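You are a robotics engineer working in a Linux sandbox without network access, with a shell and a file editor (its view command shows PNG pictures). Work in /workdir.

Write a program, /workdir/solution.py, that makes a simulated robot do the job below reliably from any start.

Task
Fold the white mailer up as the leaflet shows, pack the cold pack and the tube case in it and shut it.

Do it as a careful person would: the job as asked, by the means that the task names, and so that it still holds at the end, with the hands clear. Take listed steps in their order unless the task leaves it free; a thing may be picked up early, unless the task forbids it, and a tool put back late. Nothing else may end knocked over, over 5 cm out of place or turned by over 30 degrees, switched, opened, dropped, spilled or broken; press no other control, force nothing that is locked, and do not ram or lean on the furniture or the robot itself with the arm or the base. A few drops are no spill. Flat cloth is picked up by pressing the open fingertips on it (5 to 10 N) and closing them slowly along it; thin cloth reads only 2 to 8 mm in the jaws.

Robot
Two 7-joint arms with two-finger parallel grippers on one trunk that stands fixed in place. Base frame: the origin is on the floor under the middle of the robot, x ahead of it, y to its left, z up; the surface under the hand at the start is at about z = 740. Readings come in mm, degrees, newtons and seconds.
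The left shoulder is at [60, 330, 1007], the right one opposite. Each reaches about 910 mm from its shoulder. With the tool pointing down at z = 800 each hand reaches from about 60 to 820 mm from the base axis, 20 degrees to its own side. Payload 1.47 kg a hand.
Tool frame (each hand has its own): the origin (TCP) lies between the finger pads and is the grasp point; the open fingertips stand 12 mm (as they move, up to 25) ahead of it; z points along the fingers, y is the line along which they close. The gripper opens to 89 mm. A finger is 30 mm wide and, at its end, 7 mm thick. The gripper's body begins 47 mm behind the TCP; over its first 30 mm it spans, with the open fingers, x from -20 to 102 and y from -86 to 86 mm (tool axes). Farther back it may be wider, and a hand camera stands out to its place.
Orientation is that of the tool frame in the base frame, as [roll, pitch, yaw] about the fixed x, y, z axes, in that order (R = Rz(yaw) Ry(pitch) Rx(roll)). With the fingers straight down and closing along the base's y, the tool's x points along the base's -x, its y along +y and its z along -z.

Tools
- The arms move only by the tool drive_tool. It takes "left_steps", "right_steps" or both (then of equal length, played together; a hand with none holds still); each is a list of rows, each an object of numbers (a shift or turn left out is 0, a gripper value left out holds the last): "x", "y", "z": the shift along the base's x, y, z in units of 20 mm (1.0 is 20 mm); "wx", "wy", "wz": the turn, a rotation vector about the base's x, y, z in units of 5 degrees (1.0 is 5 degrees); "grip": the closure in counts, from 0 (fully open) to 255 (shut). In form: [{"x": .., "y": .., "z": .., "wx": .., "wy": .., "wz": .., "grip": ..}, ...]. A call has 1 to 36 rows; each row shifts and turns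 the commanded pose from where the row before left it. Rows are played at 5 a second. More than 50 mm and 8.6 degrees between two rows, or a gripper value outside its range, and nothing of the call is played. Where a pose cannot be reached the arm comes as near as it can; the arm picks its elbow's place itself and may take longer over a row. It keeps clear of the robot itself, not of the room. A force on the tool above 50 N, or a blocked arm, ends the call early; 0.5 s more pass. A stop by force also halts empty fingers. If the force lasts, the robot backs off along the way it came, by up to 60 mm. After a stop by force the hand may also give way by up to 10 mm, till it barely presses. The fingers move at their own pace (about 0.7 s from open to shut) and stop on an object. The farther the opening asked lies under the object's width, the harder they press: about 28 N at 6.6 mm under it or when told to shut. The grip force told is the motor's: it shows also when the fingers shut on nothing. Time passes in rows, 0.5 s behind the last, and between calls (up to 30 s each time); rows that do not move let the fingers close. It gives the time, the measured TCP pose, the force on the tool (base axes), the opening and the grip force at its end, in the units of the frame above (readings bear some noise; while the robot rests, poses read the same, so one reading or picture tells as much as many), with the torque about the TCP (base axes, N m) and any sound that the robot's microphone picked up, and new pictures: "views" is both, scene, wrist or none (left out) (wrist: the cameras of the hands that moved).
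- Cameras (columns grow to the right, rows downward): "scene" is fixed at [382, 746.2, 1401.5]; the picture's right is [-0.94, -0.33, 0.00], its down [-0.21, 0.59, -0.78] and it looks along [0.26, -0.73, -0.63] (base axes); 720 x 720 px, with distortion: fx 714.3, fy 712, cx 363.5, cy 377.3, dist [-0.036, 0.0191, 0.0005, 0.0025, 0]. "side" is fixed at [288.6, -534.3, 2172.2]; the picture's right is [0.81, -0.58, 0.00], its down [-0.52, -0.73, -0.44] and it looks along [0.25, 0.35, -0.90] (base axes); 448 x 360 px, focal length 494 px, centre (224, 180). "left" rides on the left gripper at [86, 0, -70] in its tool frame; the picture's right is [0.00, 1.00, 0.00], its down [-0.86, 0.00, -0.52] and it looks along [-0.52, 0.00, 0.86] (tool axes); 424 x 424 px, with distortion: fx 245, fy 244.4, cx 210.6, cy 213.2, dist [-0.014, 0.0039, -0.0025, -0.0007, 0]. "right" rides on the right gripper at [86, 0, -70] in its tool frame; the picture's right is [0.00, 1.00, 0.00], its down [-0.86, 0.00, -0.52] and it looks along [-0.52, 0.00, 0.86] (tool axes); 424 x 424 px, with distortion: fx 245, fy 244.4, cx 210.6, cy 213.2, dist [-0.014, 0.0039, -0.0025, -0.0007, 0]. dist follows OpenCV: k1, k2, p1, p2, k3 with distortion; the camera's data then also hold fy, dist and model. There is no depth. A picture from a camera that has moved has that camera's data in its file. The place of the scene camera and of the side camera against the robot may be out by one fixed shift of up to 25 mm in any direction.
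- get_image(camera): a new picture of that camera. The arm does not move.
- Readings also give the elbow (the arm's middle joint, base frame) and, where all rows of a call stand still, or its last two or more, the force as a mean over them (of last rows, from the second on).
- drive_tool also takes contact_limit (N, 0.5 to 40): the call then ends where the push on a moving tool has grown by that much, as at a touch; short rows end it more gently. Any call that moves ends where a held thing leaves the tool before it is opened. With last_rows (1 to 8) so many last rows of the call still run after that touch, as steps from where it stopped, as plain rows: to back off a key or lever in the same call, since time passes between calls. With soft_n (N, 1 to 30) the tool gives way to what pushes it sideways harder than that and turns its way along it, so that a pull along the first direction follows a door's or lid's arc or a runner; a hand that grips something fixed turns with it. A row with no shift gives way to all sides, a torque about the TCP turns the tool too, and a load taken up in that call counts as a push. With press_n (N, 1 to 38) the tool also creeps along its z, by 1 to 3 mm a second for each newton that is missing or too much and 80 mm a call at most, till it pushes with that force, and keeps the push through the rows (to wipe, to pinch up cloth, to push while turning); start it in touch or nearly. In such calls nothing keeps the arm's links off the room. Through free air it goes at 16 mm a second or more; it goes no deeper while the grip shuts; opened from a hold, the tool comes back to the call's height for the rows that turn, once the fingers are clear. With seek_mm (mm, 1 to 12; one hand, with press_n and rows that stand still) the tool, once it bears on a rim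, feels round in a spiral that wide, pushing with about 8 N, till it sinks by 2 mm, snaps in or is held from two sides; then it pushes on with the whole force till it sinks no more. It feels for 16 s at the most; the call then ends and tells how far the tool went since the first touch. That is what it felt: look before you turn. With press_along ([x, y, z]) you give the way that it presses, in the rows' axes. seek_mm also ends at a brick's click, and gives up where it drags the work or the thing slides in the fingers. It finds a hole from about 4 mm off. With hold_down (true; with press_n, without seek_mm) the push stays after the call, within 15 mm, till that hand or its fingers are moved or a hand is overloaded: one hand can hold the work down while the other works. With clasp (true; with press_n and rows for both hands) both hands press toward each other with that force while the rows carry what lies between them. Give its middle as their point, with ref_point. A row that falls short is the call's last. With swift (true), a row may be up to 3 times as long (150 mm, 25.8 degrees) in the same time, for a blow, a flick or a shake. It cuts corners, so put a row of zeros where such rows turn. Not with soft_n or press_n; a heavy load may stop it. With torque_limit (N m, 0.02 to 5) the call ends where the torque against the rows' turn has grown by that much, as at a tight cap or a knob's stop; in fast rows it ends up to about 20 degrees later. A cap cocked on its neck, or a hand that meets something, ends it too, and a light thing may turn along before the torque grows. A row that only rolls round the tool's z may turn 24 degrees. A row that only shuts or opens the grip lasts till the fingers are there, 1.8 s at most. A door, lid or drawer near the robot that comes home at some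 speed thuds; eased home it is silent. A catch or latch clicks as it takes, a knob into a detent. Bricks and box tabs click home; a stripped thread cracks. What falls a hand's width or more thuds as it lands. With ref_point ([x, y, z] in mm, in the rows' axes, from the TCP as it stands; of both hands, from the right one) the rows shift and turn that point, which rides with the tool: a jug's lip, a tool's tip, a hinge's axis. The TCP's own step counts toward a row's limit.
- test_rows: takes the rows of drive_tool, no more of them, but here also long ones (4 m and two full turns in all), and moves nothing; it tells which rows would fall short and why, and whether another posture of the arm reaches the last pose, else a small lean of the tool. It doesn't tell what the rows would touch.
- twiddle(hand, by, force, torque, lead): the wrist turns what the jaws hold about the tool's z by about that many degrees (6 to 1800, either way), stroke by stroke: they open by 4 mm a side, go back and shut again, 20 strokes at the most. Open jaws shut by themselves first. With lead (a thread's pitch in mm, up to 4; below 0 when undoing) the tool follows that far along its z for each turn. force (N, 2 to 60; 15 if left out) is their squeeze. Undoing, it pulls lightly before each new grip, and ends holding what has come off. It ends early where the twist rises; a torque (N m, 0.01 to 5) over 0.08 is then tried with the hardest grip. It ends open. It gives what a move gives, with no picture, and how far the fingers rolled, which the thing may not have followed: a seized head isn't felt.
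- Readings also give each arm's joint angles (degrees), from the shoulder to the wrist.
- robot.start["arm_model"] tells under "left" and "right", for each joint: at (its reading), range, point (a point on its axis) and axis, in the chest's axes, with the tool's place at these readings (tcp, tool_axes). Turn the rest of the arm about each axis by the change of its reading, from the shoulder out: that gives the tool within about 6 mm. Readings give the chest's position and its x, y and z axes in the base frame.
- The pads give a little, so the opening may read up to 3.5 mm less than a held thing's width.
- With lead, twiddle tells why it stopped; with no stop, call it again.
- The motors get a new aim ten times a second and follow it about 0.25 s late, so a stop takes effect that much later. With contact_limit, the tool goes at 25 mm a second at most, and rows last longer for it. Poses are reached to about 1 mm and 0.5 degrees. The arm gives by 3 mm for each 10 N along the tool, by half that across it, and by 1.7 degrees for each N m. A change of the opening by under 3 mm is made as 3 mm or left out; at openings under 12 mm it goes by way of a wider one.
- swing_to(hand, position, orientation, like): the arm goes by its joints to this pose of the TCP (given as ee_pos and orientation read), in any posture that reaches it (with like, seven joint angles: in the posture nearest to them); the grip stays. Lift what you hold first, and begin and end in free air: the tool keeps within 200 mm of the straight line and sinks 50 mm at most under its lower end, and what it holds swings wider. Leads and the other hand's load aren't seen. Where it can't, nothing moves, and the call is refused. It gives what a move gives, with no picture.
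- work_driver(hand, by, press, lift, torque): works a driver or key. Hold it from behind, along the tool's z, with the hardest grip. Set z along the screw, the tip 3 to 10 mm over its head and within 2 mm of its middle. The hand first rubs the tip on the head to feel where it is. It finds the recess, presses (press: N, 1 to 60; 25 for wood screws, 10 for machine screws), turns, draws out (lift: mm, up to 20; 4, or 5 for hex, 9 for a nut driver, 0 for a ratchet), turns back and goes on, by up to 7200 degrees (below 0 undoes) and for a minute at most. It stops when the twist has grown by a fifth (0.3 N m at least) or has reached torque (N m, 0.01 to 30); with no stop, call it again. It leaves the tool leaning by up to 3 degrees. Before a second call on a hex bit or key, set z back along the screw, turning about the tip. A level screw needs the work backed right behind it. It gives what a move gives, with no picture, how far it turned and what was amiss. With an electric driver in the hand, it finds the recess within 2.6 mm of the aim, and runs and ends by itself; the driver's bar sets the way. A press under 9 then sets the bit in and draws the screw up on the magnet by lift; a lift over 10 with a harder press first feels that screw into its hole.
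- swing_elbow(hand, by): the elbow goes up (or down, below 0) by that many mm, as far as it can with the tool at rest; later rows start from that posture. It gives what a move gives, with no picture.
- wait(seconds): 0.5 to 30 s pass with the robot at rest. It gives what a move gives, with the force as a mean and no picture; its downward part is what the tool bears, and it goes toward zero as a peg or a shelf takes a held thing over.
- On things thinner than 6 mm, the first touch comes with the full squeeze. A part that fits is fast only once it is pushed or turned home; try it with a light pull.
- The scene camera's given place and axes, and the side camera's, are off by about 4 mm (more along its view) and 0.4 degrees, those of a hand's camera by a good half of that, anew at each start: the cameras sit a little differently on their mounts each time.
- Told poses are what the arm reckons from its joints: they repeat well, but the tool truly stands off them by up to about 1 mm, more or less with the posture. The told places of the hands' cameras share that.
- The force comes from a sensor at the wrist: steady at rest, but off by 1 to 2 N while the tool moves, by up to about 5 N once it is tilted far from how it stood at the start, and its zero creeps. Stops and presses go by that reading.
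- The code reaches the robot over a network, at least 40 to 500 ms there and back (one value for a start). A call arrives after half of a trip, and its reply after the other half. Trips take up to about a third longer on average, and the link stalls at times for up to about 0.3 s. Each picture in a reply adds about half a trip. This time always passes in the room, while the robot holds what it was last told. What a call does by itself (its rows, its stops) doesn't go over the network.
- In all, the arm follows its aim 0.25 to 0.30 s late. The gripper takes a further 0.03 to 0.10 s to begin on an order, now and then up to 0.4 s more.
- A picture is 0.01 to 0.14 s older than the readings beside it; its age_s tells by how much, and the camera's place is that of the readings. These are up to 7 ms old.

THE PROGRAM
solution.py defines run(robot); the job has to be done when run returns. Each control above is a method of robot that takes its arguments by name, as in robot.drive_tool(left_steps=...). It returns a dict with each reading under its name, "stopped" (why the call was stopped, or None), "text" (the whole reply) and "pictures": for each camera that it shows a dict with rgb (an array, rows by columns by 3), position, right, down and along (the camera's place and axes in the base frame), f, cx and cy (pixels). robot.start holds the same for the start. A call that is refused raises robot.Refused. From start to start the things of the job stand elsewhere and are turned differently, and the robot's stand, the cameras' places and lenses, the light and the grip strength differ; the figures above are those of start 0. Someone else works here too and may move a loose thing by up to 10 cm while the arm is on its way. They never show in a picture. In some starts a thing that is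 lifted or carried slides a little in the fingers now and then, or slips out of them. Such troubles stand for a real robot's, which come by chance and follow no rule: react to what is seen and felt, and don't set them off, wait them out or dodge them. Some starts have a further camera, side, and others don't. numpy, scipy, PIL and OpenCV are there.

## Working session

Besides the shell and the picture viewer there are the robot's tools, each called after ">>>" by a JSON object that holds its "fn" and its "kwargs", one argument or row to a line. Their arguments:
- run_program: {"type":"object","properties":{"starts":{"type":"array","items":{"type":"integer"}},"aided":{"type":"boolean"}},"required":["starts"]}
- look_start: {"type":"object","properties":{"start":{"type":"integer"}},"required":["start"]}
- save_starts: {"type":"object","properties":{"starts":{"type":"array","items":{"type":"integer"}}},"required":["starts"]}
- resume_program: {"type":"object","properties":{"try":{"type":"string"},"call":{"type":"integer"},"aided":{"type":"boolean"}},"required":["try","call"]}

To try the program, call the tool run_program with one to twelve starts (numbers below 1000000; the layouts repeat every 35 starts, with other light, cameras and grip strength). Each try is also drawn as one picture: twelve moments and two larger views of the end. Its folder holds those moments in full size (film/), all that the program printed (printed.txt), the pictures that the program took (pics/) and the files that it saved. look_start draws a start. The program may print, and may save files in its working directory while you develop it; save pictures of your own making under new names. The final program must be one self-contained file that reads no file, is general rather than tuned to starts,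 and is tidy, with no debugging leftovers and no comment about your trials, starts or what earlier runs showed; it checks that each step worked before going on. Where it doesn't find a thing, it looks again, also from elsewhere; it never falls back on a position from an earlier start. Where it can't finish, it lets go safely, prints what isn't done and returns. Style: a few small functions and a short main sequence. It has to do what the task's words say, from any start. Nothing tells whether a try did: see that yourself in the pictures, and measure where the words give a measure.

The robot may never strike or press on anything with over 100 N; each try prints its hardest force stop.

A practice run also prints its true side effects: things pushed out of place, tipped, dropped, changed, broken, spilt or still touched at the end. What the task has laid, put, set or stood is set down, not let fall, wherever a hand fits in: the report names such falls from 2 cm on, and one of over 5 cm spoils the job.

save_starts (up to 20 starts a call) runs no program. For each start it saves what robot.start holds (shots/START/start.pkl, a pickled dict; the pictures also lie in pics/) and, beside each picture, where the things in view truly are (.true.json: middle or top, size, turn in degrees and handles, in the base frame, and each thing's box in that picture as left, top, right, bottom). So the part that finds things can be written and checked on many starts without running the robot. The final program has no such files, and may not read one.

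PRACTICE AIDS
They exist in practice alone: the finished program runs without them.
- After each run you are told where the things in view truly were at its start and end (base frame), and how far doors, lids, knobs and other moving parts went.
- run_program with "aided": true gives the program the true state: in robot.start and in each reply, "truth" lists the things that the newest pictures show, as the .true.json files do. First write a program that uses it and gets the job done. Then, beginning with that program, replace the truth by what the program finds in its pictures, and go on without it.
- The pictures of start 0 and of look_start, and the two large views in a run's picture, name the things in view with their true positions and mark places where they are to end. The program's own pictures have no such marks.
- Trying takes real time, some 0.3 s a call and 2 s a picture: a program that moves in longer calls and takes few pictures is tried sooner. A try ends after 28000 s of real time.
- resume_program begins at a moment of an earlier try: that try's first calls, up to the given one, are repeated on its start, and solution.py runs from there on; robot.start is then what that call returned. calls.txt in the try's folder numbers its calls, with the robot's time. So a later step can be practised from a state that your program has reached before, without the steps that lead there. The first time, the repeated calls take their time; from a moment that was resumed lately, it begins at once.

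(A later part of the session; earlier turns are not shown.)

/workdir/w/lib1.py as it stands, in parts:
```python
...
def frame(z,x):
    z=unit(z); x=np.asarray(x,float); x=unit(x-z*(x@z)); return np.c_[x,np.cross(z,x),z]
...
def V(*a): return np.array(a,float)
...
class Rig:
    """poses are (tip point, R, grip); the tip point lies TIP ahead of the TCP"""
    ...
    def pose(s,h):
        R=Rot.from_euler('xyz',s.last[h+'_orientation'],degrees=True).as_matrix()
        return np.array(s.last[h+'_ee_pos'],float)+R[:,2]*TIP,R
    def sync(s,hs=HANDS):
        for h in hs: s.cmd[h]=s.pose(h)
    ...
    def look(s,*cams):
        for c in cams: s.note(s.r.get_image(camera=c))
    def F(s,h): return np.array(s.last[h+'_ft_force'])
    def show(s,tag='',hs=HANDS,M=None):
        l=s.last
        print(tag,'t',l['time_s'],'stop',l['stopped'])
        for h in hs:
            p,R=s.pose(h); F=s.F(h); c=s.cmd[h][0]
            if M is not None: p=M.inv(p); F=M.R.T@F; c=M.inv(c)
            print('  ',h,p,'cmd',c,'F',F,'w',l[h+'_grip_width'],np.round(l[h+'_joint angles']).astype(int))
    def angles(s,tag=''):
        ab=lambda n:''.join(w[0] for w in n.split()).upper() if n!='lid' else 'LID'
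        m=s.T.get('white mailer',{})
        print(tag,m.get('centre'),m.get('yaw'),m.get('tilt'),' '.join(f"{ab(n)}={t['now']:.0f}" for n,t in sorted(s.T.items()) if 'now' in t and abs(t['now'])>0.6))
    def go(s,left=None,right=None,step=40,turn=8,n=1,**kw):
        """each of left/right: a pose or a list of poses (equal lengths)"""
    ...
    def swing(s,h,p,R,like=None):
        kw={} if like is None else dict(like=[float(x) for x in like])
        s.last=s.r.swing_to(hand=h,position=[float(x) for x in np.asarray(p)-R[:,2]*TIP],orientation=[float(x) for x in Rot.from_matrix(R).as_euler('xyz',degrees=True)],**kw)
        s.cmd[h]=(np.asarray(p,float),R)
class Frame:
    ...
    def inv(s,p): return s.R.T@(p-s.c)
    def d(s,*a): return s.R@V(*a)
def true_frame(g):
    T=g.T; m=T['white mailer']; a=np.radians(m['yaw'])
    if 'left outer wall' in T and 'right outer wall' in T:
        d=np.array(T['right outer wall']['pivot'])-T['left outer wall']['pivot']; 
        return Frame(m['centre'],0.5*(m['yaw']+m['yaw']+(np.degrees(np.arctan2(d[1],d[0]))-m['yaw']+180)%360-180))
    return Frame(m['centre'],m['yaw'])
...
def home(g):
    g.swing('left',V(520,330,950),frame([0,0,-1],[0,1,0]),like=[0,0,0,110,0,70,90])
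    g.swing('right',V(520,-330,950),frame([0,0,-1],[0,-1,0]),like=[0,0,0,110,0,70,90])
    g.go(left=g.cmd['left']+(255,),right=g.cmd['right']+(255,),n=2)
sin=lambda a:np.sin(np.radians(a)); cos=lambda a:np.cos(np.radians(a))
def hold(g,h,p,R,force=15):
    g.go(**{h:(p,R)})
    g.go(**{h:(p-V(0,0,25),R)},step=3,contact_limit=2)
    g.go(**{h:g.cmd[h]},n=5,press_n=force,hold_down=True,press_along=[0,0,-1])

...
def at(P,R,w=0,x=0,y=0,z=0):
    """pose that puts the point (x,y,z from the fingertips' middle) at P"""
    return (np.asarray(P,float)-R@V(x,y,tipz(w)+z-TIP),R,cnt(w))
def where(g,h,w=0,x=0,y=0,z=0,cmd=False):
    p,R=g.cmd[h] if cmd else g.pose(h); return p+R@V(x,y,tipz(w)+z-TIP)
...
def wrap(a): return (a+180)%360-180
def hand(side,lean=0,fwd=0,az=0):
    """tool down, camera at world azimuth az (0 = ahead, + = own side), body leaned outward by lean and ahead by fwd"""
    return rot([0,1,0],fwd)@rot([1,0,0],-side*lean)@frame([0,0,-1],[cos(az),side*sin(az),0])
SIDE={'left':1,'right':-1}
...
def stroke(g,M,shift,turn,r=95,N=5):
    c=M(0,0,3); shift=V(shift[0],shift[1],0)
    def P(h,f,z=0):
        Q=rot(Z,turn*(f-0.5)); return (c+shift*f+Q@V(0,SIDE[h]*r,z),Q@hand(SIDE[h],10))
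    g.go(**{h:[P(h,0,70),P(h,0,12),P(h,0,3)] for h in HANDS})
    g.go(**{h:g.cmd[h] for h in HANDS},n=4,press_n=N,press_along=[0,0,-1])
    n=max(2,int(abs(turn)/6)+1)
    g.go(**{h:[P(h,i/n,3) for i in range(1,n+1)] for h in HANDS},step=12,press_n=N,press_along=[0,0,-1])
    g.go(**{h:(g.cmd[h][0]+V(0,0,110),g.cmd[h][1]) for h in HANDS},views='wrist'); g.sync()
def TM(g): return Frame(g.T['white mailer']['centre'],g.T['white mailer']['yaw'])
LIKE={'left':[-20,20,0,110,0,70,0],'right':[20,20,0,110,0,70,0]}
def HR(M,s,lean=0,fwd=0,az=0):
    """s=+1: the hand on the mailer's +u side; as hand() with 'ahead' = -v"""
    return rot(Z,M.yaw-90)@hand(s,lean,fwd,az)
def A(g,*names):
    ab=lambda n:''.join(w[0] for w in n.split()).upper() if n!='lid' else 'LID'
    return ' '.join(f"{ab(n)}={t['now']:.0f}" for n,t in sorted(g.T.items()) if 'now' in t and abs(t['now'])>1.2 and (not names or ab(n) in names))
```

View /workdir/runs/022_start3/film.png

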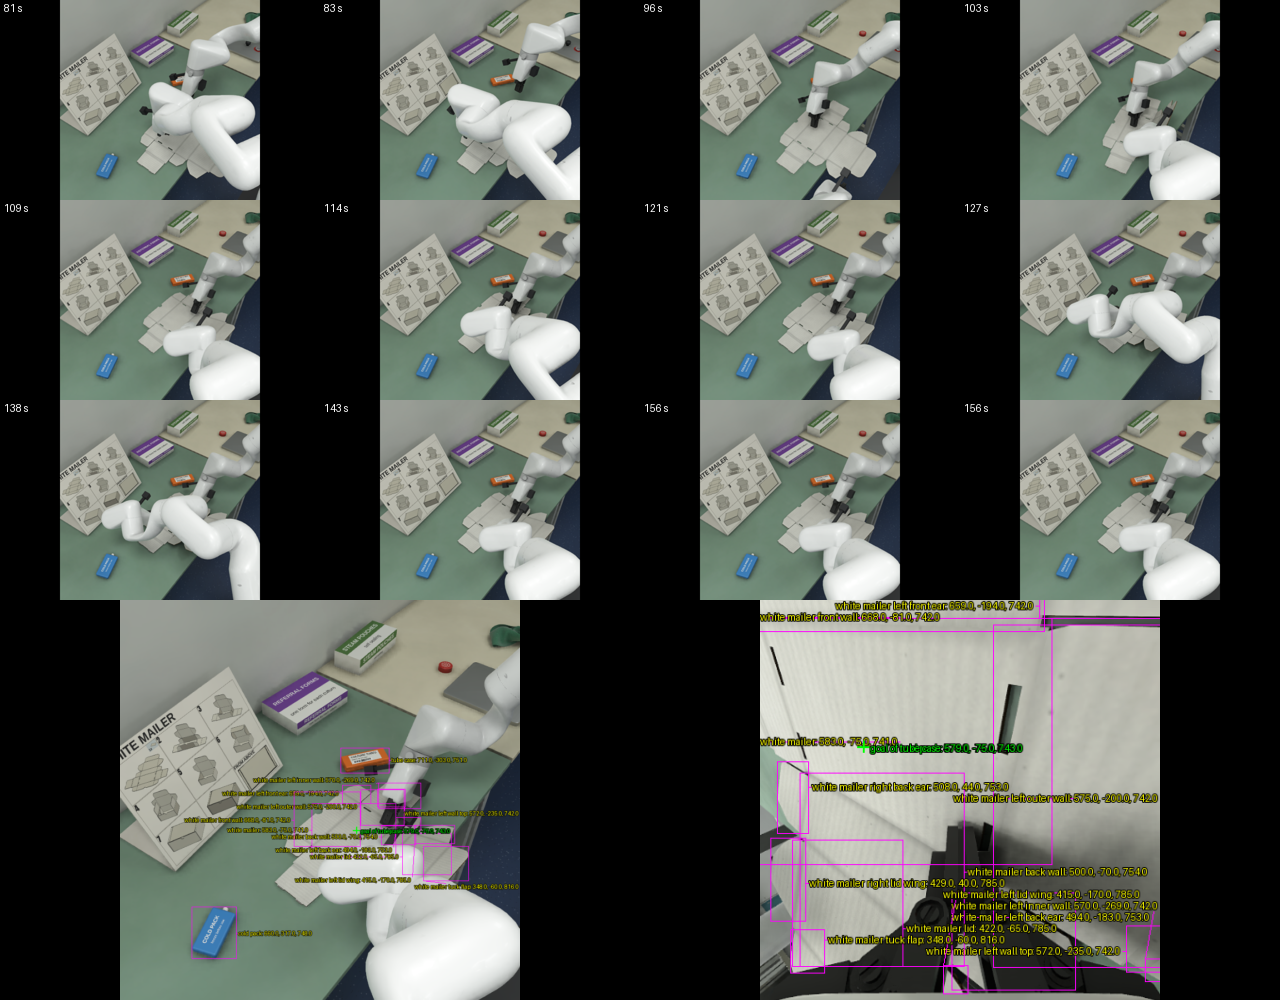

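```bash
cd /workdir; cat w/lib1.py > solution.py; cat >> solution.py <<'EOF'

def run(robot):
    g=Rig(robot); M=Frame((533,1),91)
    RH=HR(M,-1,35,-10); RL=HR(M,1,15,0,0)
    g.swing('right',M(-120,35,130),RH,like=LIKE['right']); g.swing('left',M(60,-135,110),RL,like=LIKE['left'])
    hold(g,'right',M(0,38,18),RH,24)
    loc=(-15,7)
    if (RL@V(-15,-7,0))[2]<(RL@V(-15,7,0))[2]: loc=(-15,-7)
    def P(v,z,u=25): return at(M(u,v,z),RL,0,*loc)
    W=lambda cmd=False: M.inv(where(g,'left',0,*loc,cmd=cmd))
    g.go(left=[P(-126,25),P(-126,5)]); g.go(left=P(-126,-5),step=2,contact_limit=2); z0=W(True)[2]+0.5
    g.go(left=[P(-126,z0),P(-121,z0)],step=5); g.go(left=P(-108,z0),step=2,contact_limit=2.5); e=W(True)[1]; print('z0',z0,'edge',e)
    def rep(tag):
        g.go(left=g.cmd['left'],n=3); F=M.R.T@g.F('left'); g.T={}; g.look('right'); print(tag,W(),F,A(g),g.T.get('white mailer',{}).get('centre'))
    g.go(left=P(e+11,z0),step=5); rep('pre')
    arc=lambda a: P(e+62.5-62.5*cos(a)+11*cos(a),z0+62.5*sin(a)-6*sin(a))
    g.go(left=[arc(a) for a in range(5,26,5)]); rep('25')
    g.go(left=[arc(a) for a in range(30,51,5)]); rep('50')
    g.go(left=P(-130,50)); rep('rest')
    def Q(a,r=52): return P(-54-r*cos(a)-1.5*sin(a),1.5+r*sin(a)-1.5*cos(a),45)
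    g.go(left=[P(-125,4,45),P(-115,4,45)]+[P(-54-62.5*cos(a)-1.5*sin(a),1.5+62.5*sin(a)-19+a/10,45) for a in range(25,91,5)]); rep('90')
    def back(a):
        g.go(left=[Q(b) for b in range(a,89,-10)]+[P(-130,50,45)],step=15); rep('rest')
    back(90)
    for a in (120,140,160,175):
        g.go(left=[Q(b) for b in range(90,a+1,5)],step=10); rep(a); back(a)
    for v in (-80,-70,-60,-54,-45): g.go(left=P(v,52,45),step=5); rep(v)
EOF
```

```text
(no output)
```

>>> {"fn": "resume_program", "kwargs": {
  "try": "019_start3",
  "call": 32,
  "aided": true
}}

```text
start 3: the program ran to its end; ended at 197 s after 66 calls; force stops 0; side effects: mailer is still touched; picture: runs/023_start3/film.png
truly, at the start (base frame, mm): white mailer middle [531.0, 42.0, 741.0], turned -79.0 degrees; cold pack middle [663.0, 307.0, 748.0], turned -65.0 degrees; white mailer inside top [535.0, 43.0, 743.0], turned -79.0 degrees; tube case middle [711.0, -303.0, 751.0], turned -125.0 degrees
truly, at the end (base frame, mm): white mailer middle [533.0, 6.0, 742.0], turned 92.0 degrees; cold pack middle [660.0, 317.0, 748.0], turned -70.0 degrees; white mailer inside top [529.0, 6.0, 743.0], turned 92.0 degrees; tube case middle [711.0, -303.0, 751.0], turned -125.0 degrees; white mailer back wall middle [448.0, 4.0, 742.0], turned to 0.1 degrees (shut 90.0, open 0.0); white mailer front wall middle [618.0, 9.0, 746.0], turned to 8.6 degrees (shut 90.0, open 0.0); white mailer right front ear middle [614.0, 122.0, 746.0], turned to 0.1 degrees (shut 90.0, open 0.0); white mailer left back ear middle [453.0, -110.0, 742.0], turned to 0.4 degrees (shut 90.0, open 0.0); white mailer left outer wall middle [537.0, -119.0, 742.0], turned to 0.4 degrees (shut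 90.0, open 0.0); white mailer right outer wall middle [530.0, 131.0, 742.0], turned to 0.3 degrees (shut 90.0, open 0.0); white mailer lid middle [364.0, 1.0, 741.0], turned to -0.2 degrees (shut 90.0, open 0.0); white mailer right back ear middle [446.0, 118.0, 742.0], turned to 0.5 degrees (shut 90.0, open 0.0); white mailer left wall top middle [538.0, -154.0, 742.0], turned to 0.1 degrees (shut 90.0, open 0.0); white mailer right wall top middle [529.0, 166.0, 742.0], turned to 0.1 degrees (shut 90.0, open 0.0); white mailer left front ear middle [620.0, -105.0, 746.0], turned to 0.2 degrees (shut 90.0, open 0.0); white mailer left lid wing middle [367.0, -104.0, 742.0], turned to 0.4 degrees (shut 90.0, open 0.0)
truly, parts that move: white mailer left wall top turns from 90 (shut) to 0 (open) degrees: 0.1 at the start, 0.1 to 0.1 on the way, 0.1 at the end; white mailer right wall top turns from 90 (shut) to 0 (open) degrees: 0.2 at the start, 0.1 to 0.2 on the way, 0.1 at the end; white mailer right outer wall turns from 90 (shut) to 0 (open) degrees: 0 at the start, 0 to 0.6 on the way, 0.3 at the end; white mailer left outer wall turns from 90 (shut) to 0 (open) degrees: -0 at the start, -0 to 0.8 on the way, 0.4 at the end; white mailer left inner wall turns from 90 (shut) to 0 (open) degrees: 0 at the start, 0 to 0 on the way, 0 at the end; white mailer right inner wall turns from 90 (shut) to 0 (open) degrees: 0.1 at the start, 0.1 to 0.1 on the way, 0.1 at the end; white mailer left back ear turns from 90 (shut) to 0 (open) degrees: 0.5 at the start, 0.4 to 0.5 on the way, 0.4 at the end; white mailer right back ear turns from 90 (shut) to 0 (open) degrees: 0.5 at the start, 0.5 to 0.5 on the way, 0.5 at the end
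z0 0.38918083070439025 edge -117.03778610619564
pre [  28.8 -115.     4.6] [  1.1 -13.   -0.1] FW=3 [532.0, 4.0, 742.0]
25 [  29.2 -110.8   28.3] [  1.5 -13.3   0.1] BW=4 FW=15 [531.0, 5.0, 745.0]
50 [ 25.  -87.9  44. ] [ 0.2 -0.2 -0.3] FW=6 [532.0, 5.0, 742.0]
rest [  25.4 -129.1   50.7] [-0.2 -0.2 -0.2] FW=6 [532.0, 5.0, 742.0]
90 [ 45.3 -55.6  53.8] [ 0.1 -0.4 -0.2] FW=9 [532.0, 5.0, 742.0]
rest [  44.8 -130.3   50. ] [ 0.1 -0.1 -0.2] FW=9 [532.0, 5.0, 742.0]
120 [ 44.7 -29.9  47. ] [ 0.3 -0.2 -0.2] FW=9 [532.0, 5.0, 742.0]
rest [  44.7 -130.1   49.9] [ 0.1 -0.2 -0.1] FW=9 [533.0, 6.0, 742.0]
140 [ 44.6 -15.4  35.2] [ 0.2 -0.1  0.1] FW=9 [533.0, 6.0, 742.0]
rest [  45.  -130.    48.9] [ 0.3 -0.   0. ] FW=9 [533.0, 6.0, 742.0]
160 [44.2 -6.  19.8] [ 0.3 -0.  -0.2] FW=9 [533.0, 6.0, 742.0]
rest [  44.3 -130.5   48.7] [ 0.4  0.3 -0.1] FW=9 [533.0, 6.0, 742.0]
175 [43.6 -3.   6.2] [ 0.2 -0.   0.1] FW=9 [533.0, 6.0, 742.0]
rest [  43.8 -130.6   48. ] [ 0.3  0.2 -0.1] FW=9 [533.0, 6.0, 742.0]
-80 [ 42.9 -81.6  49.8] [ 0.3 -0.  -0.1] FW=9 [533.0, 6.0, 742.0]
-70 [ 43.5 -71.4  50.4] [ 0.2 -0.  -0.1] FW=9 [533.0, 6.0, 742.0]
-60 [ 43.2 -61.3  50.1] [0.1 0.1 0. ] FW=9 [533.0, 6.0, 742.0]
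-54 [ 43.3 -55.2  50. ] [ 0.2  0.1 -0.2] FW=9 [533.0, 6.0, 742.0]
-45 [ 43.  -46.2  50.2] [ 0.3  0.1 -0.1] FW=9 [533.0, 6.0, 742.0]
```

```bash
cd /workdir
cat >> w/lib1.py <<'EOF'
OUT=np.array([(7,0),(13,8),(-7,0),(-13,8)],float)   # finger outline: (toward panel, behind tip)
def lean_R(M,out,beta,cam):
    """tool in the plane of 'out' (mailer frame, 2d) and z; its body stands at elevation beta from 'out'; camera toward cam (world)"""
    o=M.d(out[0],out[1],0); return frame(-(o*cos(beta)+Z*sin(beta)),cam)
def push_pose(M,hinge,out,L,th,beta,cam,back=22):
    o=M.d(out[0],out[1],0); H=M(hinge[0],hinge[1],1.5)
    e=o*cos(th)+Z*sin(th); n=-o*sin(th)+Z*cos(th); b=o*cos(beta)+Z*sin(beta); m=-o*sin(beta)+Z*cos(beta)
    if th<beta: p=H+L*e-1.5*n-13*m-(back+8)*b
    else:
        s=max((a*m+c*b for a,c in OUT),key=lambda q:q@n); p=H+(L-back)*e-1.5*n-s
    low=min((p+a*m+c*b)[2] for a,c in OUT); p=p+Z*max(0,M.c[2]+2.5-low)
    return (p,lean_R(M,out,beta,cam),255)
def flick(g,h,M,hinge,out,L,pre,top,side=0):
    o=M.d(out[0],out[1],0); t=np.cross(Z,o); H=M(hinge[0],hinge[1],0)+t*side; R=frame(-Z,o)
    P=lambda r,z: at(H+o*r+Z*z,R,0,-15); W=lambda:(where(g,h,0,-15,cmd=True)-H)
    go=lambda p,**k:g.go(**{h:p},**k)
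    go([P(L+10,40),P(L+10,5)]); go(P(L+10,-5),step=2,contact_limit=2); z0=W()[2]+0.5
    go([P(L+10,z0),P(L+5,z0)],step=5); go(P(L-8,z0),step=2,contact_limit=2); e=W()@o
    go([P(e-pre,z0)]+[P((e-pre)*cos(a),z0+(e-pre)*sin(a)) for a in np.arange(5,top+1,5)],step=12)
    print('flick z0 %.1f edge %.1f'%(z0,e),M.R.T@g.F(h))
    return P
EOF
cat w/lib1.py > solution.py; cat >> solution.py <<'EOF'

def run(robot):
    g=Rig(robot); M=Frame((533,1),91)
    RH=HR(M,-1,35,0); RL=HR(M,1,0,0,90)
    g.swing('right',M(-60,0,130),RH,like=LIKE['right']); g.swing('left',M(235,0,110),RL,like=[0,20,0,110,0,70,90])
    hold(g,'right',M(20,0,18),RH,20)
    def rep(tag):
        g.go(left=g.cmd['left'],n=3); F=M.R.T@g.F('left'); g.T={}; g.look('scene'); print(tag,F,A(g),g.T.get('white mailer',{}).get('centre'))
    P=flick(g,'left',M,(93,0),(1,0),129,3,40); rep('flick')
    g.go(left=P(160,85)); rep('rest')
    S=lambda th,L=129: push_pose(M,(93,0),(1,0),L,th,np.clip(th-15,45,90),M.d(0,-1,0))
    s=S(15); g.go(left=[(s[0]+M.d(50,0,40),s[1]),(s[0]+M.d(40,0,0),s[1]),s])
    def sweep(a,b,L=129): g.go(left=[S(t,L) for t in np.linspace(a,b,1+abs(b-a)//5)[1:]],step=14)
    sweep(15,90); rep(90); sweep(90,30); rep('rest')
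    g.go(right=[(M(20,0,40),RH),(M(-80,0,40),RH)]); g.sync(['right']); hold(g,'right',M(-80,0,18),RH,20)
    sweep(30,120); rep(120); sweep(120,50); rep('rest')
    for a in (140,160,175):
        sweep(50,a); rep(a); sweep(a,50); rep('rest')
EOF
```

```text
(no output)
```

>>> {"fn": "resume_program", "kwargs": {
  "try": "019_start3",
  "call": 32,
  "aided": true
}}

```text
start 3: the program ran to its end; ended at 192 s after 50 calls; force stops 0; side effects: mailer is still touched; mailer left side is still touched; picture: runs/024_start3/film.png
truly, at the start (base frame, mm): white mailer middle [531.0, 42.0, 741.0], turned -79.0 degrees; cold pack middle [663.0, 307.0, 748.0], turned -65.0 degrees; white mailer inside top [535.0, 43.0, 743.0], turned -79.0 degrees; tube case middle [711.0, -303.0, 751.0], turned -125.0 degrees
truly, at the end (base frame, mm): white mailer middle [538.0, 6.0, 741.0], turned 91.0 degrees; cold pack middle [660.0, 317.0, 748.0], turned -70.0 degrees; white mailer inside top [534.0, 6.0, 743.0], turned 91.0 degrees; tube case middle [711.0, -303.0, 751.0], turned -125.0 degrees; white mailer left outer wall middle [540.0, -119.0, 741.0], turned to 0.0 degrees (shut 90.0, open 0.0); white mailer left wall top middle [540.0, -154.0, 742.0], turned to 0.1 degrees (shut 90.0, open 0.0); white mailer right inner wall middle [534.0, 200.0, 742.0], turned to 0.2 degrees (shut 90.0, open 0.0); white mailer right wall top middle [535.0, 165.0, 742.0], turned to -0.2 degrees (shut 90.0, open 0.0); white mailer left back ear middle [455.0, -109.0, 742.0], turned to 0.4 degrees (shut 90.0, open 0.0); white mailer left front ear middle [624.0, -107.0, 742.0], turned to 0.2 degrees (shut 90.0, open 0.0); white mailer right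 outer wall middle [536.0, 131.0, 742.0], turned to 0.0 degrees (shut 90.0, open 0.0); white mailer left inner wall middle [541.0, -188.0, 742.0], turned to 0.0 degrees (shut 90.0, open 0.0); white mailer front wall middle [623.0, 7.0, 742.0], turned to 0.1 degrees (shut 90.0, open 0.0); white mailer back wall middle [452.0, 4.0, 742.0], turned to 0.1 degrees (shut 90.0, open 0.0); white mailer right back ear middle [452.0, 118.0, 742.0], turned to 0.5 degrees (shut 90.0, open 0.0); white mailer right front ear middle [620.0, 121.0, 742.0], turned to 0.1 degrees (shut 90.0, open 0.0)
truly, parts that move: white mailer left wall top turns from 90 (shut) to 0 (open) degrees: 0.1 at the start, 0.1 to 0.1 on the way, 0.1 at the end; white mailer right wall top turns from 90 (shut) to 0 (open) degrees: 0.2 at the start, -0.9 to 0.2 on the way, -0.2 at the end; white mailer right outer wall turns from 90 (shut) to 0 (open) degrees: 0 at the start, 0 to 0.8 on the way, 0 at the end; white mailer left outer wall turns from 90 (shut) to 0 (open) degrees: -0 at the start, -0 to -0 on the way, 0 at the end; white mailer left inner wall turns from 90 (shut) to 0 (open) degrees: 0 at the start, 0 to 0 on the way, 0 at the end; white mailer right inner wall turns from 90 (shut) to 0 (open) degrees: 0.1 at the start, -0.6 to 0.2 on the way, 0.2 at the end; white mailer left back ear turns from 90 (shut) to 0 (open) degrees: 0.5 at the start, 0.4 to 0.5 on the way, 0.4 at the end; white mailer right back ear turns from 90 (shut) to 0 (open) degrees: 0.5 at the start, 0.5 to 0.5 on the way, 0.5 at the end
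flick z0 1.3 edge 134.0 [-0.  -0.2 -0.1]
flick [ 0.1 -0.3 -0.2]  [535.0, 4.0, 741.0]
rest [-0.1 -0.3  0. ]  [535.0, 4.0, 741.0]
90 [-0.  -0.3  0. ]  [535.0, 4.0, 741.0]
rest [ 0.4 -0.1 -0.1]  [535.0, 4.0, 741.0]
120 [ 0.1 -0.   0.1]  [536.0, 5.0, 741.0]
rest [ 0.3 -0.   0. ]  [537.0, 5.0, 741.0]
140 [-0.  -0.2 -0.2]  [537.0, 5.0, 741.0]
rest [ 0.6  0.2 -0.1]  [537.0, 5.0, 741.0]
160 [ 0.3  0.1 -0.3]  [537.0, 5.0, 741.0]
rest [ 0.4  0.1 -0.2]  [537.0, 5.0, 741.0]
175 [ 0.2 -0.  -0.1]  [538.0, 6.0, 741.0]
rest [ 0.5 -0.  -0.1]  [538.0, 6.0, 741.0]
```

```bash
cd /workdir
python3 - <<'EOF'
s=open('w/lib1.py').read()
i=s.index('def flick')
s=s[:i]+'''def flick(g,h,M,hinge,out,L,pre,top,side=0):
    o=M.d(out[0],out[1],0); t=np.cross(Z,o); H=M(hinge[0],hinge[1],0)+t*side; R=frame(-Z,o)
    P=lambda r,z: at(H+o*r+Z*z,R,0,-15); W=lambda:(where(g,h,0,-15)-H)
    go=lambda p,**k:g.go(**{h:p},**k)
    go([P(L+12,40),P(L+12,5)]); f0=g.F(h); go(P(L+12,-2.5),step=3); z0=W()[2]; f1=g.F(h)-f0
    r=L-3
    while True:
        go([P(r+8,z0-0.3),P(r,z0-0.3)],step=5); f=(g.F(h)-f0); e=W()@o
        if f@o>2.5 or r<L-14: break
        r-=3
    print('flick z0 %.1f edge %.1f r %.1f z %.1f'%(z0,e,r,W()[2]),f1,M.R.T@f)
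    go([P(e-pre,z0)]+[P((e-pre)*cos(a),z0+(e-pre)*sin(a)) for a in np.arange(5,top+1,5)],step=12)
    print('  top',M.R.T@(g.F(h)-f0))
    return P
'''
open('w/lib1.py','w').write(s)
s=open('solution.py').read()
open('solution.py','w').write(open('w/lib1.py').read()+'\n'+s[s.index('def run('):].replace('129,3,40','129,4,40').replace("g.go(left=P(160,85)); rep('rest')","g.go(left=P(160,85)); rep('rest')\n    if not A(g): return"))
EOF
```

```text
(no output)
```

>>> {"fn": "resume_program", "kwargs": {
  "try": "019_start3",
  "call": 32,
  "aided": true
}}

```text
start 3: the program ran to its end; ended at 191 s after 49 calls; force stops 1, the hardest at 50 N; side effects: mailer is still touched; picture: runs/025_start3/film.png
truly, at the start (base frame, mm): white mailer middle [531.0, 42.0, 741.0], turned -79.0 degrees; cold pack middle [663.0, 307.0, 748.0], turned -65.0 degrees; white mailer inside top [535.0, 43.0, 743.0], turned -79.0 degrees; tube case middle [711.0, -303.0, 751.0], turned -125.0 degrees
truly, at the end (base frame, mm): white mailer middle [539.0, -18.0, 741.0], turned 91.0 degrees; cold pack middle [660.0, 317.0, 748.0], turned -70.0 degrees; white mailer inside top [535.0, -18.0, 743.0], turned 91.0 degrees; tube case middle [711.0, -303.0, 751.0], turned -125.0 degrees; white mailer left outer wall middle [541.0, -143.0, 742.0], turned to 0.0 degrees (shut 90.0, open 0.0); white mailer left wall top middle [541.0, -178.0, 742.0], turned to 0.0 degrees (shut 90.0, open 0.0); white mailer left back ear middle [456.0, -133.0, 742.0], turned to 0.4 degrees (shut 90.0, open 0.0); white mailer left front ear middle [625.0, -131.0, 742.0], turned to 0.2 degrees (shut 90.0, open 0.0); white mailer right wall top middle [537.0, 86.0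, 806.0], turned to 42.4 degrees (shut 90.0, open 0.0); white mailer back wall middle [453.0, -20.0, 742.0], turned to 0.1 degrees (shut 90.0, open 0.0); white mailer front wall middle [624.0, -17.0, 742.0], turned to 0.2 degrees (shut 90.0, open 0.0); white mailer right outer wall middle [537.0, 82.0, 773.0], turned to 78.3 degrees (shut 90.0, open 0.0); white mailer right inner wall middle [537.0, 67.0, 835.0], turned to 3.8 degrees (shut 90.0, open 0.0); white mailer left inner wall middle [542.0, -212.0, 742.0], turned to -0.0 degrees (shut 90.0, open 0.0); white mailer right back ear middle [453.0, 94.0, 742.0], turned to 0.5 degrees (shut 90.0, open 0.0); white mailer right front ear middle [621.0, 97.0, 742.0], turned to 0.3 degrees (shut 90.0, open 0.0)
truly, parts that move: white mailer left wall top turns from 90 (shut) to 0 (open) degrees: 0.1 at the start, 0 to 0.1 on the way, 0 at the end; white mailer right wall top turns from 90 (shut) to 0 (open) degrees: 0.2 at the start, -1 to 74 on the way, 42.4 at the end; white mailer right outer wall turns from 90 (shut) to 0 (open) degrees: 0 at the start, 0 to 136.7 on the way, 78.3 at the end; white mailer left outer wall turns from 90 (shut) to 0 (open) degrees: -0 at the start, -0 to 0.1 on the way, 0 at the end; white mailer left inner wall turns from 90 (shut) to 0 (open) degrees: 0 at the start, 0 to 0 on the way, -0 at the end; white mailer right inner wall turns from 90 (shut) to 0 (open) degrees: 0.1 at the start, -1.4 to 14.7 on the way, 3.8 at the end; white mailer left back ear turns from 90 (shut) to 0 (open) degrees: 0.5 at the start, 0.4 to 0.5 on the way, 0.4 at the end; white mailer right back ear turns from 90 (shut) to 0 (open) degrees: 0.5 at the start, 0.5 to 0.5 on the way, 0.5 at the end
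flick z0 0.7 edge 134.0 r 126.0 z 0.6 [-2.4  1.1  5.8] [10.7  2.4  4.5]
  top [2.7 0.7 0.6]
flick [1.9 0.1 0.1] RIW=12 ROW=28 RWT=13 [535.0, 4.0, 741.0]
rest [-0.  -0.3 -0.2] ROW=8 [535.0, 4.0, 741.0]
STOP stopped in row 16 (right hand): the force on the tool passed its limit at 50 N (the readings are from after the stop); the commanded pose is now the measured one
90 [ 1.1 -0.7  0.7] RIW=14 ROW=41 RWT=56 [536.0, -21.0, 741.0]
rest [ 0.6 -0.3  0. ] RIW=2 ROW=14 RWT=25 [536.0, -21.0, 741.0]
120 [0.6 0.3 0.8] RIW=12 ROW=67 RWT=74 [538.0, -19.0, 741.0]
rest [ 0.3 -0.   0. ] RIW=4 ROW=34 RWT=39 [538.0, -19.0, 741.0]
140 [-0.1 -0.8  1.4] RIW=10 ROW=95 RWT=70 [538.0, -19.0, 741.0]
rest [0.4 0.3 0.1] RIW=4 ROW=50 RWT=39 [538.0, -19.0, 741.0]
160 [-0.7 -0.8  1.2] RIW=10 ROW=124 RWT=74 [538.0, -18.0, 741.0]
rest [ 0.5 -0.  -0.1] RIW=4 ROW=68 RWT=42 [538.0, -18.0, 741.0]
175 [-1.6  2.3 16.1] RIW=6 ROW=137 RWT=73 [539.0, -18.0, 741.0]
rest [ 0.3  0.1 -0.1] RIW=4 ROW=78 RWT=42 [539.0, -18.0, 741.0]
```

```bash
cd /workdir; cat runs/025_start3/calls.txt | tr '\n' ';' | cut -c1-1500; ls runs/025_start3/film
```

```text
1 2.8 s swing_to;2 4.9 s swing_to;3 7.6 s drive_tool;4 12.8 s drive_tool;5 14.5 s drive_tool;6 18.6 s drive_tool;7 20.3 s drive_tool;8 23.9 s drive_tool;9 25.6 s drive_tool;10 29.9 s drive_tool;11 31.6 s drive_tool;12 36.1 s drive_tool;13 37.9 s drive_tool;14 42.3 s drive_tool;15 43.8 s drive_tool;16 48.4 s drive_tool;17 50.1 s drive_tool;18 51.8 s drive_tool;19 53.5 s drive_tool;20 55.8 s drive_tool;21 57.5 s drive_tool;22 59.7 s drive_tool;23 61.4 s drive_tool;24 63.9 s drive_tool;25 65.6 s drive_tool;26 69.4 s drive_tool;27 71.7 s drive_tool;28 75.6 s drive_tool;29 77.3 s drive_tool;30 79.0 s drive_tool;31 80.7 s drive_tool;32 82.6 s drive_tool;33 85.3 s swing_to;34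 89.3 s swing_to;35 91.0 s drive_tool;36 93.1 s drive_tool;37 95.1 s drive_tool;38 96.6 s drive_tool;39 98.1 s drive_tool;40 99.8 s drive_tool;41 102.6 s drive_tool;42 104.1 s drive_tool;43 104.5 s get_image;44 106.8 s drive_tool;45 108.3 s drive_tool;46 108.8 s get_image;47 113.3 s drive_tool;48 117.6 s drive_tool;49 120.0 s drive_tool;50 120.3 s get_image;51 123.9 s drive_tool;52 126.2 s drive_tool;53 126.6 s get_image;54 128.7 s drive_tool;55 129.8 s drive_tool;56 132.0 s drive_tool;57 133.9 s drive_tool;58 138.4 s drive_tool;59 140.0 s drive_tool;60 140.4 s get_image;61 144.3 s drive_tool;62 145.8 s drive_tool;63 146.2 s get_image;64 151.0 s drive_tool;65 152.5 s drive_tool;66 152.9 s get_image;67 157.7 s drive_tool;68 159.2 s drive_tool;69 159.6 s get_image;70 165.1 s drive_tool;71 166.7 s drive_tool;72 167
00_81s.png
01_89s.png
02_95s.png
03_104s.png
04_118s.png
05_127s.png
06_134s.png
07_146s.png
08_160s.png
09_175s.png
10_183s.png
11_191s.png
```

View /workdir/runs/025_start3/film.png

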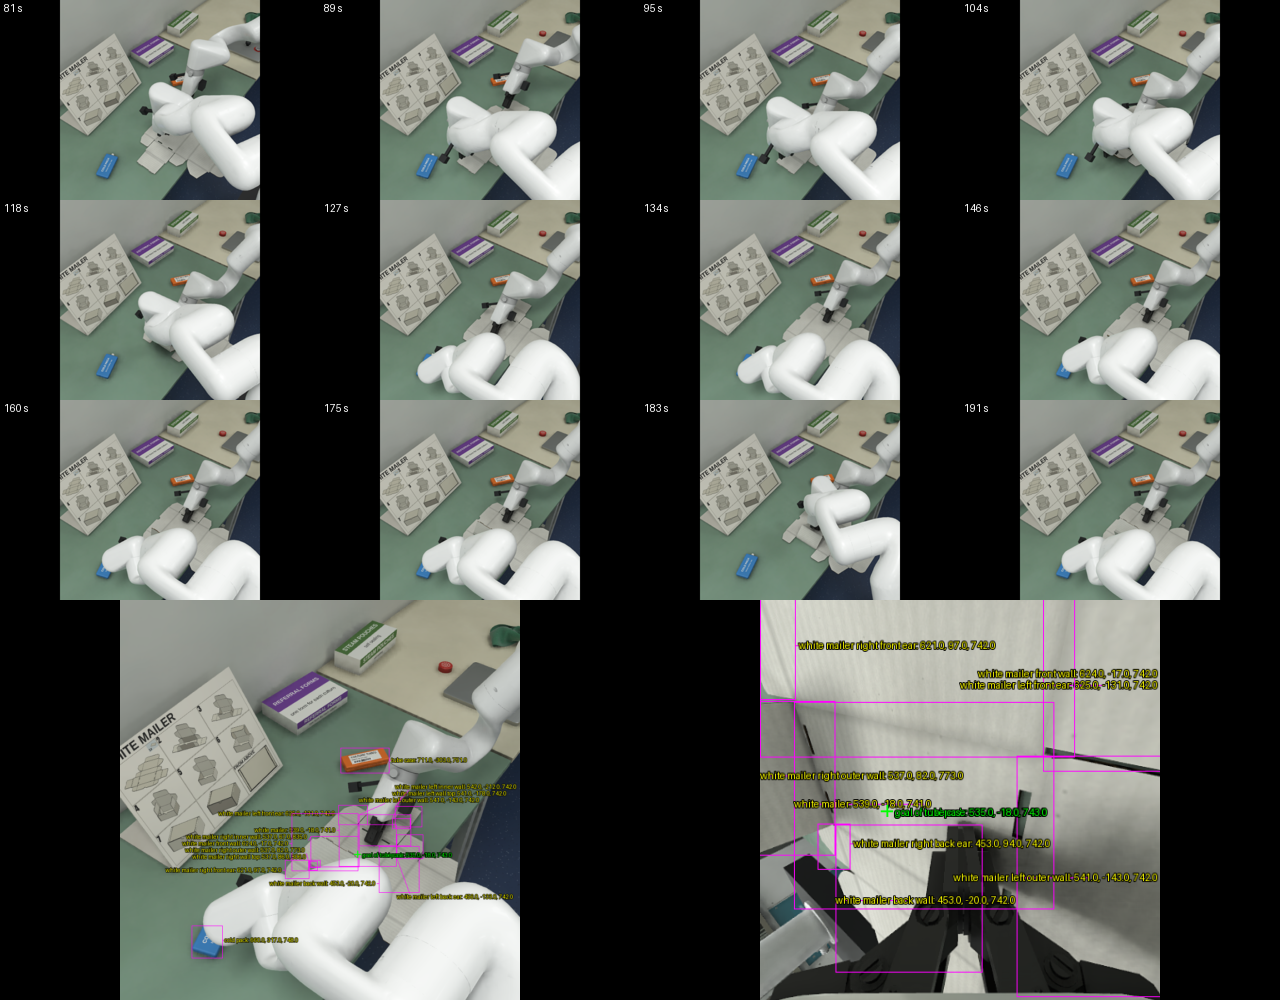

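```bash
cd /workdir; cat w/lib1.py > solution.py; cat >> solution.py <<'EOF'

def run(robot):
    g=Rig(robot); M=Frame((533,1),91); g.show(0,M=M)
    S=lambda th,L=129: push_pose(M,(93,0),(1,0),L,th,np.clip(th-15,45,90),M.d(0,-1,0))
    g.cmd['left']=S(15)[:2]
    for t in range(25,91,10):
        g.go(left=[S(t-5),S(t)],step=14); print(t,M.inv(g.pose('left')[0]),M.R.T@g.F('left'),'|',M.inv(g.pose('right')[0]),M.R.T@g.F('right'),g.last['right_grip_width'])
        if g.last['stopped']: print(g.last['text'][:900]); break
    g.look('right'); g.angles()
EOF
```

```text
(no output)
```

>>> {"fn": "resume_program", "kwargs": {
  "try": "025_start3",
  "call": 47,
  "aided": true
}}

```text
start 3: the program ran to its end; ended at 124 s after 8 calls; force stops 1, the hardest at 50 N; side effects: mailer is still touched; mailer right inner is still touched; picture: runs/026_start3/film.png
truly, at the start (base frame, mm): white mailer middle [531.0, 42.0, 741.0], turned -79.0 degrees; cold pack middle [663.0, 307.0, 748.0], turned -65.0 degrees; white mailer inside top [535.0, 43.0, 743.0], turned -79.0 degrees; tube case middle [711.0, -303.0, 751.0], turned -125.0 degrees
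truly, at the end (base frame, mm): white mailer middle [537.0, -5.0, 741.0], turned 91.0 degrees; cold pack middle [660.0, 317.0, 748.0], turned -70.0 degrees; white mailer inside top [533.0, -6.0, 743.0], turned 91.0 degrees; tube case middle [711.0, -303.0, 751.0], turned -125.0 degrees; white mailer right inner wall middle [536.0, 132.0, 816.0], turned to 13.8 degrees (shut 90.0, open 0.0); white mailer right wall top middle [536.0, 138.0, 783.0], turned to 51.9 degrees (shut 90.0, open 0.0); white mailer front wall middle [622.0, -5.0, 742.0], turned to 0.3 degrees (shut 90.0, open 0.0); white mailer back wall middle [451.0, -6.0, 742.0], turned to 0.1 degrees (shut 90.0, open 0.0); white mailer right outer wall middle [536.0, 113.0, 760.0], turned to 36.8 degrees (shut 90.0, open 0.0); white mailer right back ear middle [452.0, 108.0, 742.0], turned to 0.5 degrees (shut 90.0, open 0.0); white mailer right front ear middle [620.0, 109.0, 742.0], turned to 0.4 degrees (shut 90.0, open 0.0); white mailer left outer wall middle [538.0, -130.0, 742.0], turned to 0.1 degrees (shut 90.0, open 0.0); white mailer left back ear middle [454.0, -120.0, 742.0], turned to 0.4 degrees (shut 90.0, open 0.0); white mailer left front ear middle [622.0, -118.0, 742.0], turned to 0.2 degrees (shut 90.0, open 0.0); white mailer lid middle [367.0, -7.0, 741.0], turned to -0.3 degrees (shut 90.0, open 0.0); white mailer left wall top middle [538.0, -165.0, 742.0], turned to 0.0 degrees (shut 90.0, open 0.0)
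truly, parts that move: white mailer left wall top turns from 90 (shut) to 0 (open) degrees: 0.1 at the start, 0 to 0.1 on the way, 0 at the end; white mailer right wall top turns from 90 (shut) to 0 (open) degrees: 0.2 at the start, -1 to 51.9 on the way, 51.9 at the end; white mailer right outer wall turns from 90 (shut) to 0 (open) degrees: 0 at the start, 0 to 36.8 on the way, 36.8 at the end; white mailer left outer wall turns from 90 (shut) to 0 (open) degrees: -0 at the start, -0 to 0.1 on the way, 0.1 at the end; white mailer left inner wall turns from 90 (shut) to 0 (open) degrees: 0 at the start, 0 to 0 on the way, 0 at the end; white mailer right inner wall turns from 90 (shut) to 0 (open) degrees: 0.1 at the start, -1.4 to 15.1 on the way, 13.8 at the end; white mailer left back ear turns from 90 (shut) to 0 (open) degrees: 0.5 at the start, 0.4 to 0.5 on the way, 0.4 at the end; white mailer right back ear turns from 90 (shut) to 0 (open) degrees: 0.5 at the start, 0.5 to 0.5 on the way, 0.5 at the end
0 t 113.3 stop stopped in row 16 (right hand): the force on the tool passed its limit at 50 N (the readings are from after the stop); the commanded pose is now the measured one
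   left [223.7  -1.9   6.7] cmd [223.7  -1.9   6.7] F [-0.5 -0.7 -0.2] w 0.0 [ -9  29   4 122  59  53 -52]
   right [20.  -3.7  5.8] cmd [20.  -3.7  5.8] F [-0.9  1.6  3.8] w 0.0 [  4  36  27 114  44  23 -16]
25 [217.6  -1.7  23.2] [ 1.1 -0.3 -0.1] | [20.1 -3.9  5.9] [0.  0.3 2.3] 0.0
35 [208.4  -2.6  43.4] [ 3.5 -0.7  0.9] | [19.5 -4.2  6.2] [-1.   0.3  3. ] 0.0
45 [194.2  -2.5  61.7] [ 4.1 -1.1  1.6] | [19.2 -4.4  6.1] [-1.4  0.2  3.6] 0.0
55 [180.1  -2.3  73.6] [ 3.8 -0.5  2.4] | [19.1 -4.4  6.1] [-1.3  0.3  3.7] 0.0
65 [164.8  -2.5  83.2] [ 2.3 -0.4  1.2] | [19.1 -4.4  6.1] [-1.5  0.4  3.9] 0.0
75 [149.3  -2.4  90.6] [1.9 0.7 0.8] | [19.2 -4.5  6.1] [-1.7  1.   4.1] 0.0
85 [132.6  -2.   95.2] [1.4 0.2 0.2] | [19.2 -4.5  6.1] [-1.1  0.   3.3] 0.0
 [537.0, -5.0, 741.0] 91.0 0 RIW=14 ROW=37 RWT=52
```

```bash
cd /workdir
python3 - <<'EOF'
s=open('w/lib1.py').read()
s=s.replace("step=12,press_n=N,press_along=[0,0,-1])","step=6,press_n=N,press_along=[0,0,-1])")
s+='''
AHEAD=V(1,0,0)
def hand_at(M,out): return 'left' if M.d(out[0],out[1],0)[1]>0 else 'right'
def other(h): return 'left' if h=='right' else 'right'
def like(h,az=0,lean=0): s=SIDE[h]; return [-20*s,20,0,110,s*lean,60,s*az]
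def mv(g,h,p,**k): return g.go(**{h:p},**k)
def up(p,z): return (p[0]+Z*z,)+tuple(p[1:])
def press(g,h,p,R,force=18,high=70):
    low=min((R@V(x,y,0))[2] for x in(-15,15) for y in(-7,7))
    mv(g,h,[(p+Z*high,R,255),(p+Z*(10-low),R)]); mv(g,h,(p+Z*(-low),R),step=5)
    mv(g,h,g.cmd[h],n=5,press_n=force,hold_down=True,press_along=[0,0,-1])
def release(g,h,z=70,back=0):
    p,R=g.cmd[h]; mv(g,h,[(p+Z*15,R),(p+Z*z-R[:,2]*back,R)],step=15); g.sync([h])
def rep(g,tag,cam='scene'):
    g.T={}; g.look(cam); m=g.T.get('white mailer',{}); print(tag,A(g),m.get('centre'),m.get('yaw'),m.get('tilt'),'call',g.r.n)
    return TM(g) if m else None
def sweep(g,h,M,hinge,out,L,a,b,beta=lambda t:50,back=22,enter=0,leave=0,**k):
    S=lambda t: push_pose(M,hinge,out,L,t,beta(t),AHEAD,back); o=M.d(out[0],out[1],0)
    P=[S(t) for t in np.linspace(a,b,1+int(abs(b-a))//5)]
    if enter: mv(g,h,[(P[0][0]+o*enter+Z*60,P[0][1],255),(P[0][0]+o*enter,P[0][1])])
    if leave: P.append((P[-1][0]+o*leave,P[-1][1]))
    mv(g,h,P,step=20,**k)
class Count:
    def __init__(s,r,n=0): s._r=r; s.n=n; s.start=r.start; s.Refused=r.Refused
    def __getattr__(s,k):
        def f(**a): s.n+=1; return getattr(s._r,k)(**a)
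        return f
'''
open('w/lib1.py','w').write(s)
EOF
cat w/lib1.py > solution.py; cat >> solution.py <<'EOF'

def run(robot):
    g=Rig(Count(robot)); M=true_frame(g); home(g); s=1; goal=V(570,-80*s,740)
    for k in range(7):
        d=wrap(90-90*s-M.yaw); sh=goal-M.c
        if abs(d)<6 and np.linalg.norm(sh)<20: break
        sh=sh/0.58; sh*=min(1,110/np.linalg.norm(sh))
        stroke(g,M,sh,np.clip(d/0.5,-100,100)); g.angles(); M=TM(g)
    lid=hand_at(M,(0,1)); fr=other(lid); RF=hand(SIDE[fr],35); RL=hand(SIDE[lid],35)
    g.swing(fr,M(0,-60,130),RF,like=like(fr,0,35)); g.swing(lid,M(0,290,110),hand(SIDE[lid],0,0,90),like=like(lid,110))
    print('call',g.r.n); g.show()
    press(g,fr,M(0,15,3),RF); M=rep(g,'held')
    P=flick(g,lid,M,(0,54),(0,1),225,4,50); rep(g,'flick'); mv(g,lid,P(260,170)); rep(g,'rest')
    release(g,fr,30); press(g,fr,M(0,-72,3),RF,high=30); M=rep(g,'held')
    b=lambda t:np.clip(t,45,60)
    sweep(g,lid,M,(0,-54),(0,1),326,7,80,b,enter=50); rep(g,'v4'); print(M.R.T@g.F(lid))
    sweep(g,lid,M,(0,-54),(0,1),326,80,20,b,leave=60); rep(g,'down')
    p,R=g.cmd[fr]; mv(g,fr,[(p+Z*10,R),(p+M.d(0,-10,50),R)],step=6); release(g,fr); M=rep(g,'free')
EOF
```

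```text
(no output)
```

>>> {"fn": "run_program", "kwargs": {
  "starts": [3],
  "aided": true
}}

```text
start 3: the program ran to its end; ended at 97 s after 38 calls; force stops 0; side effects: none; picture: runs/027_start3/film.png
truly, at the start (base frame, mm): white mailer middle [531.0, 42.0, 741.0], turned -79.0 degrees; cold pack middle [663.0, 307.0, 748.0], turned -65.0 degrees; white mailer inside top [535.0, 43.0, 743.0], turned -79.0 degrees; tube case middle [711.0, -303.0, 751.0], turned -125.0 degrees
truly, at the end (base frame, mm): white mailer middle [570.0, -98.0, 742.0], turned 2.0 degrees; cold pack middle [663.0, 307.0, 748.0], turned -65.0 degrees; white mailer inside top [570.0, -94.0, 743.0], turned 2.0 degrees; tube case middle [711.0, -303.0, 751.0], turned -125.0 degrees; white mailer tuck flap middle [563.0, 151.0, 742.0], turned to 0.3 degrees (shut 90.0, open 0.0); white mailer front wall middle [573.0, -183.0, 742.0], turned to -0.0 degrees (shut 90.0, open 0.0); white mailer left front ear middle [459.0, -186.0, 742.0], turned to 0.1 degrees (shut 90.0, open 0.0); white mailer right front ear middle [686.0, -179.0, 742.0], turned to 0.2 degrees (shut 90.0, open 0.0); white mailer lid middle [565.0, 71.0, 742.0], turned to -0.0 degrees (shut 90.0, open 0.0); white mailer left lid wing middle [460.0, 68.0, 742.0], turned to 0.1 degrees (shut 90.0, open 0.0); white mailer left outer wall middle [445.0, -102.0, 742.0], turned to 0.0 degrees (shut 90.0, open 0.0); white mailer right outer wall middle [695.0, -94.0, 742.0], turned to 0.0 degrees (shut 90.0, open 0.0); white mailer right lid wing middle [670.0, 75.0, 742.0], turned to 0.1 degrees (shut 90.0, open 0.0); white mailer back wall middle [568.0, -13.0, 742.0], turned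 to 0.0 degrees (shut 90.0, open 0.0); white mailer left wall top middle [410.0, -103.0, 742.0], turned to -0.0 degrees (shut 90.0, open 0.0); white mailer right wall top middle [730.0, -93.0, 742.0], turned to 0.8 degrees (shut 90.0, open 0.0)
truly, parts that move: white mailer left inner wall turns from 90 (shut) to 0 (open) degrees: 0 at the start, 0 to 0 on the way, -0 at the end; white mailer left wall top turns from 90 (shut) to 0 (open) degrees: 0 at the start, 0 to 0 on the way, -0 at the end; white mailer left outer wall turns from 90 (shut) to 0 (open) degrees: -0 at the start, -0 to -0 on the way, 0 at the end; white mailer left back ear turns from 90 (shut) to 0 (open) degrees: 0 at the start, 0 to 0.1 on the way, 0.1 at the end; white mailer left front ear turns from 90 (shut) to 0 (open) degrees: -0 at the start, -0 to 0.1 on the way, 0.1 at the end; white mailer left lid wing turns from 90 (shut) to 0 (open) degrees: 0 at the start, 0 to 0.1 on the way, 0.1 at the end; white mailer back wall turns from 90 (shut) to 0 (open) degrees: -0 at the start, -0 to 0.1 on the way, 0 at the end; white mailer lid turns from 90 (shut) to 0 (open) degrees: -0 at the start, -0.2 to -0 on the way, -0 at the end
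 [534.0, -45.0, 742.0] -26.0 0 RWT=1
 [569.0, -99.0, 742.0] 2.0 0 RWT=1
call 14
 t 47.7 stop None
   left [558.9 191.4 850.7] cmd [558.9 190.8 850. ] F [ 0.2  0.1 -0.3] w 0.0 [ -1  16  18 114  -6  51 110]
   right [ 571.  -158.8  870. ] cmd [ 571.1 -159.   870. ] F [-0.2  0.2  0. ] w 0.0 [-40  23  49 116  25  46 -10]
held  [569.0, -98.0, 741.0] 2.0 0 call 18
flick z0 0.7 edge 224.4 r 222.0 z 0.6 [-2.2  0.6  5.2] [ 0.   3.7 -0.4]
  top [-0.2  0.1 -0.5]
flick  [570.0, -98.0, 741.0] 2.0 0 call 23
rest  [570.0, -98.0, 741.0] 2.0 0 call 25
held  [570.0, -98.0, 741.0] 2.0 0 call 30
v4  [571.0, -98.0, 742.0] 2.0 0 call 33
[ 0.1  0.2 -0.2]
down  [571.0, -98.0, 742.0] 2.0 0 call 35
free  [570.0, -98.0, 742.0] 2.0 0 call 38
```

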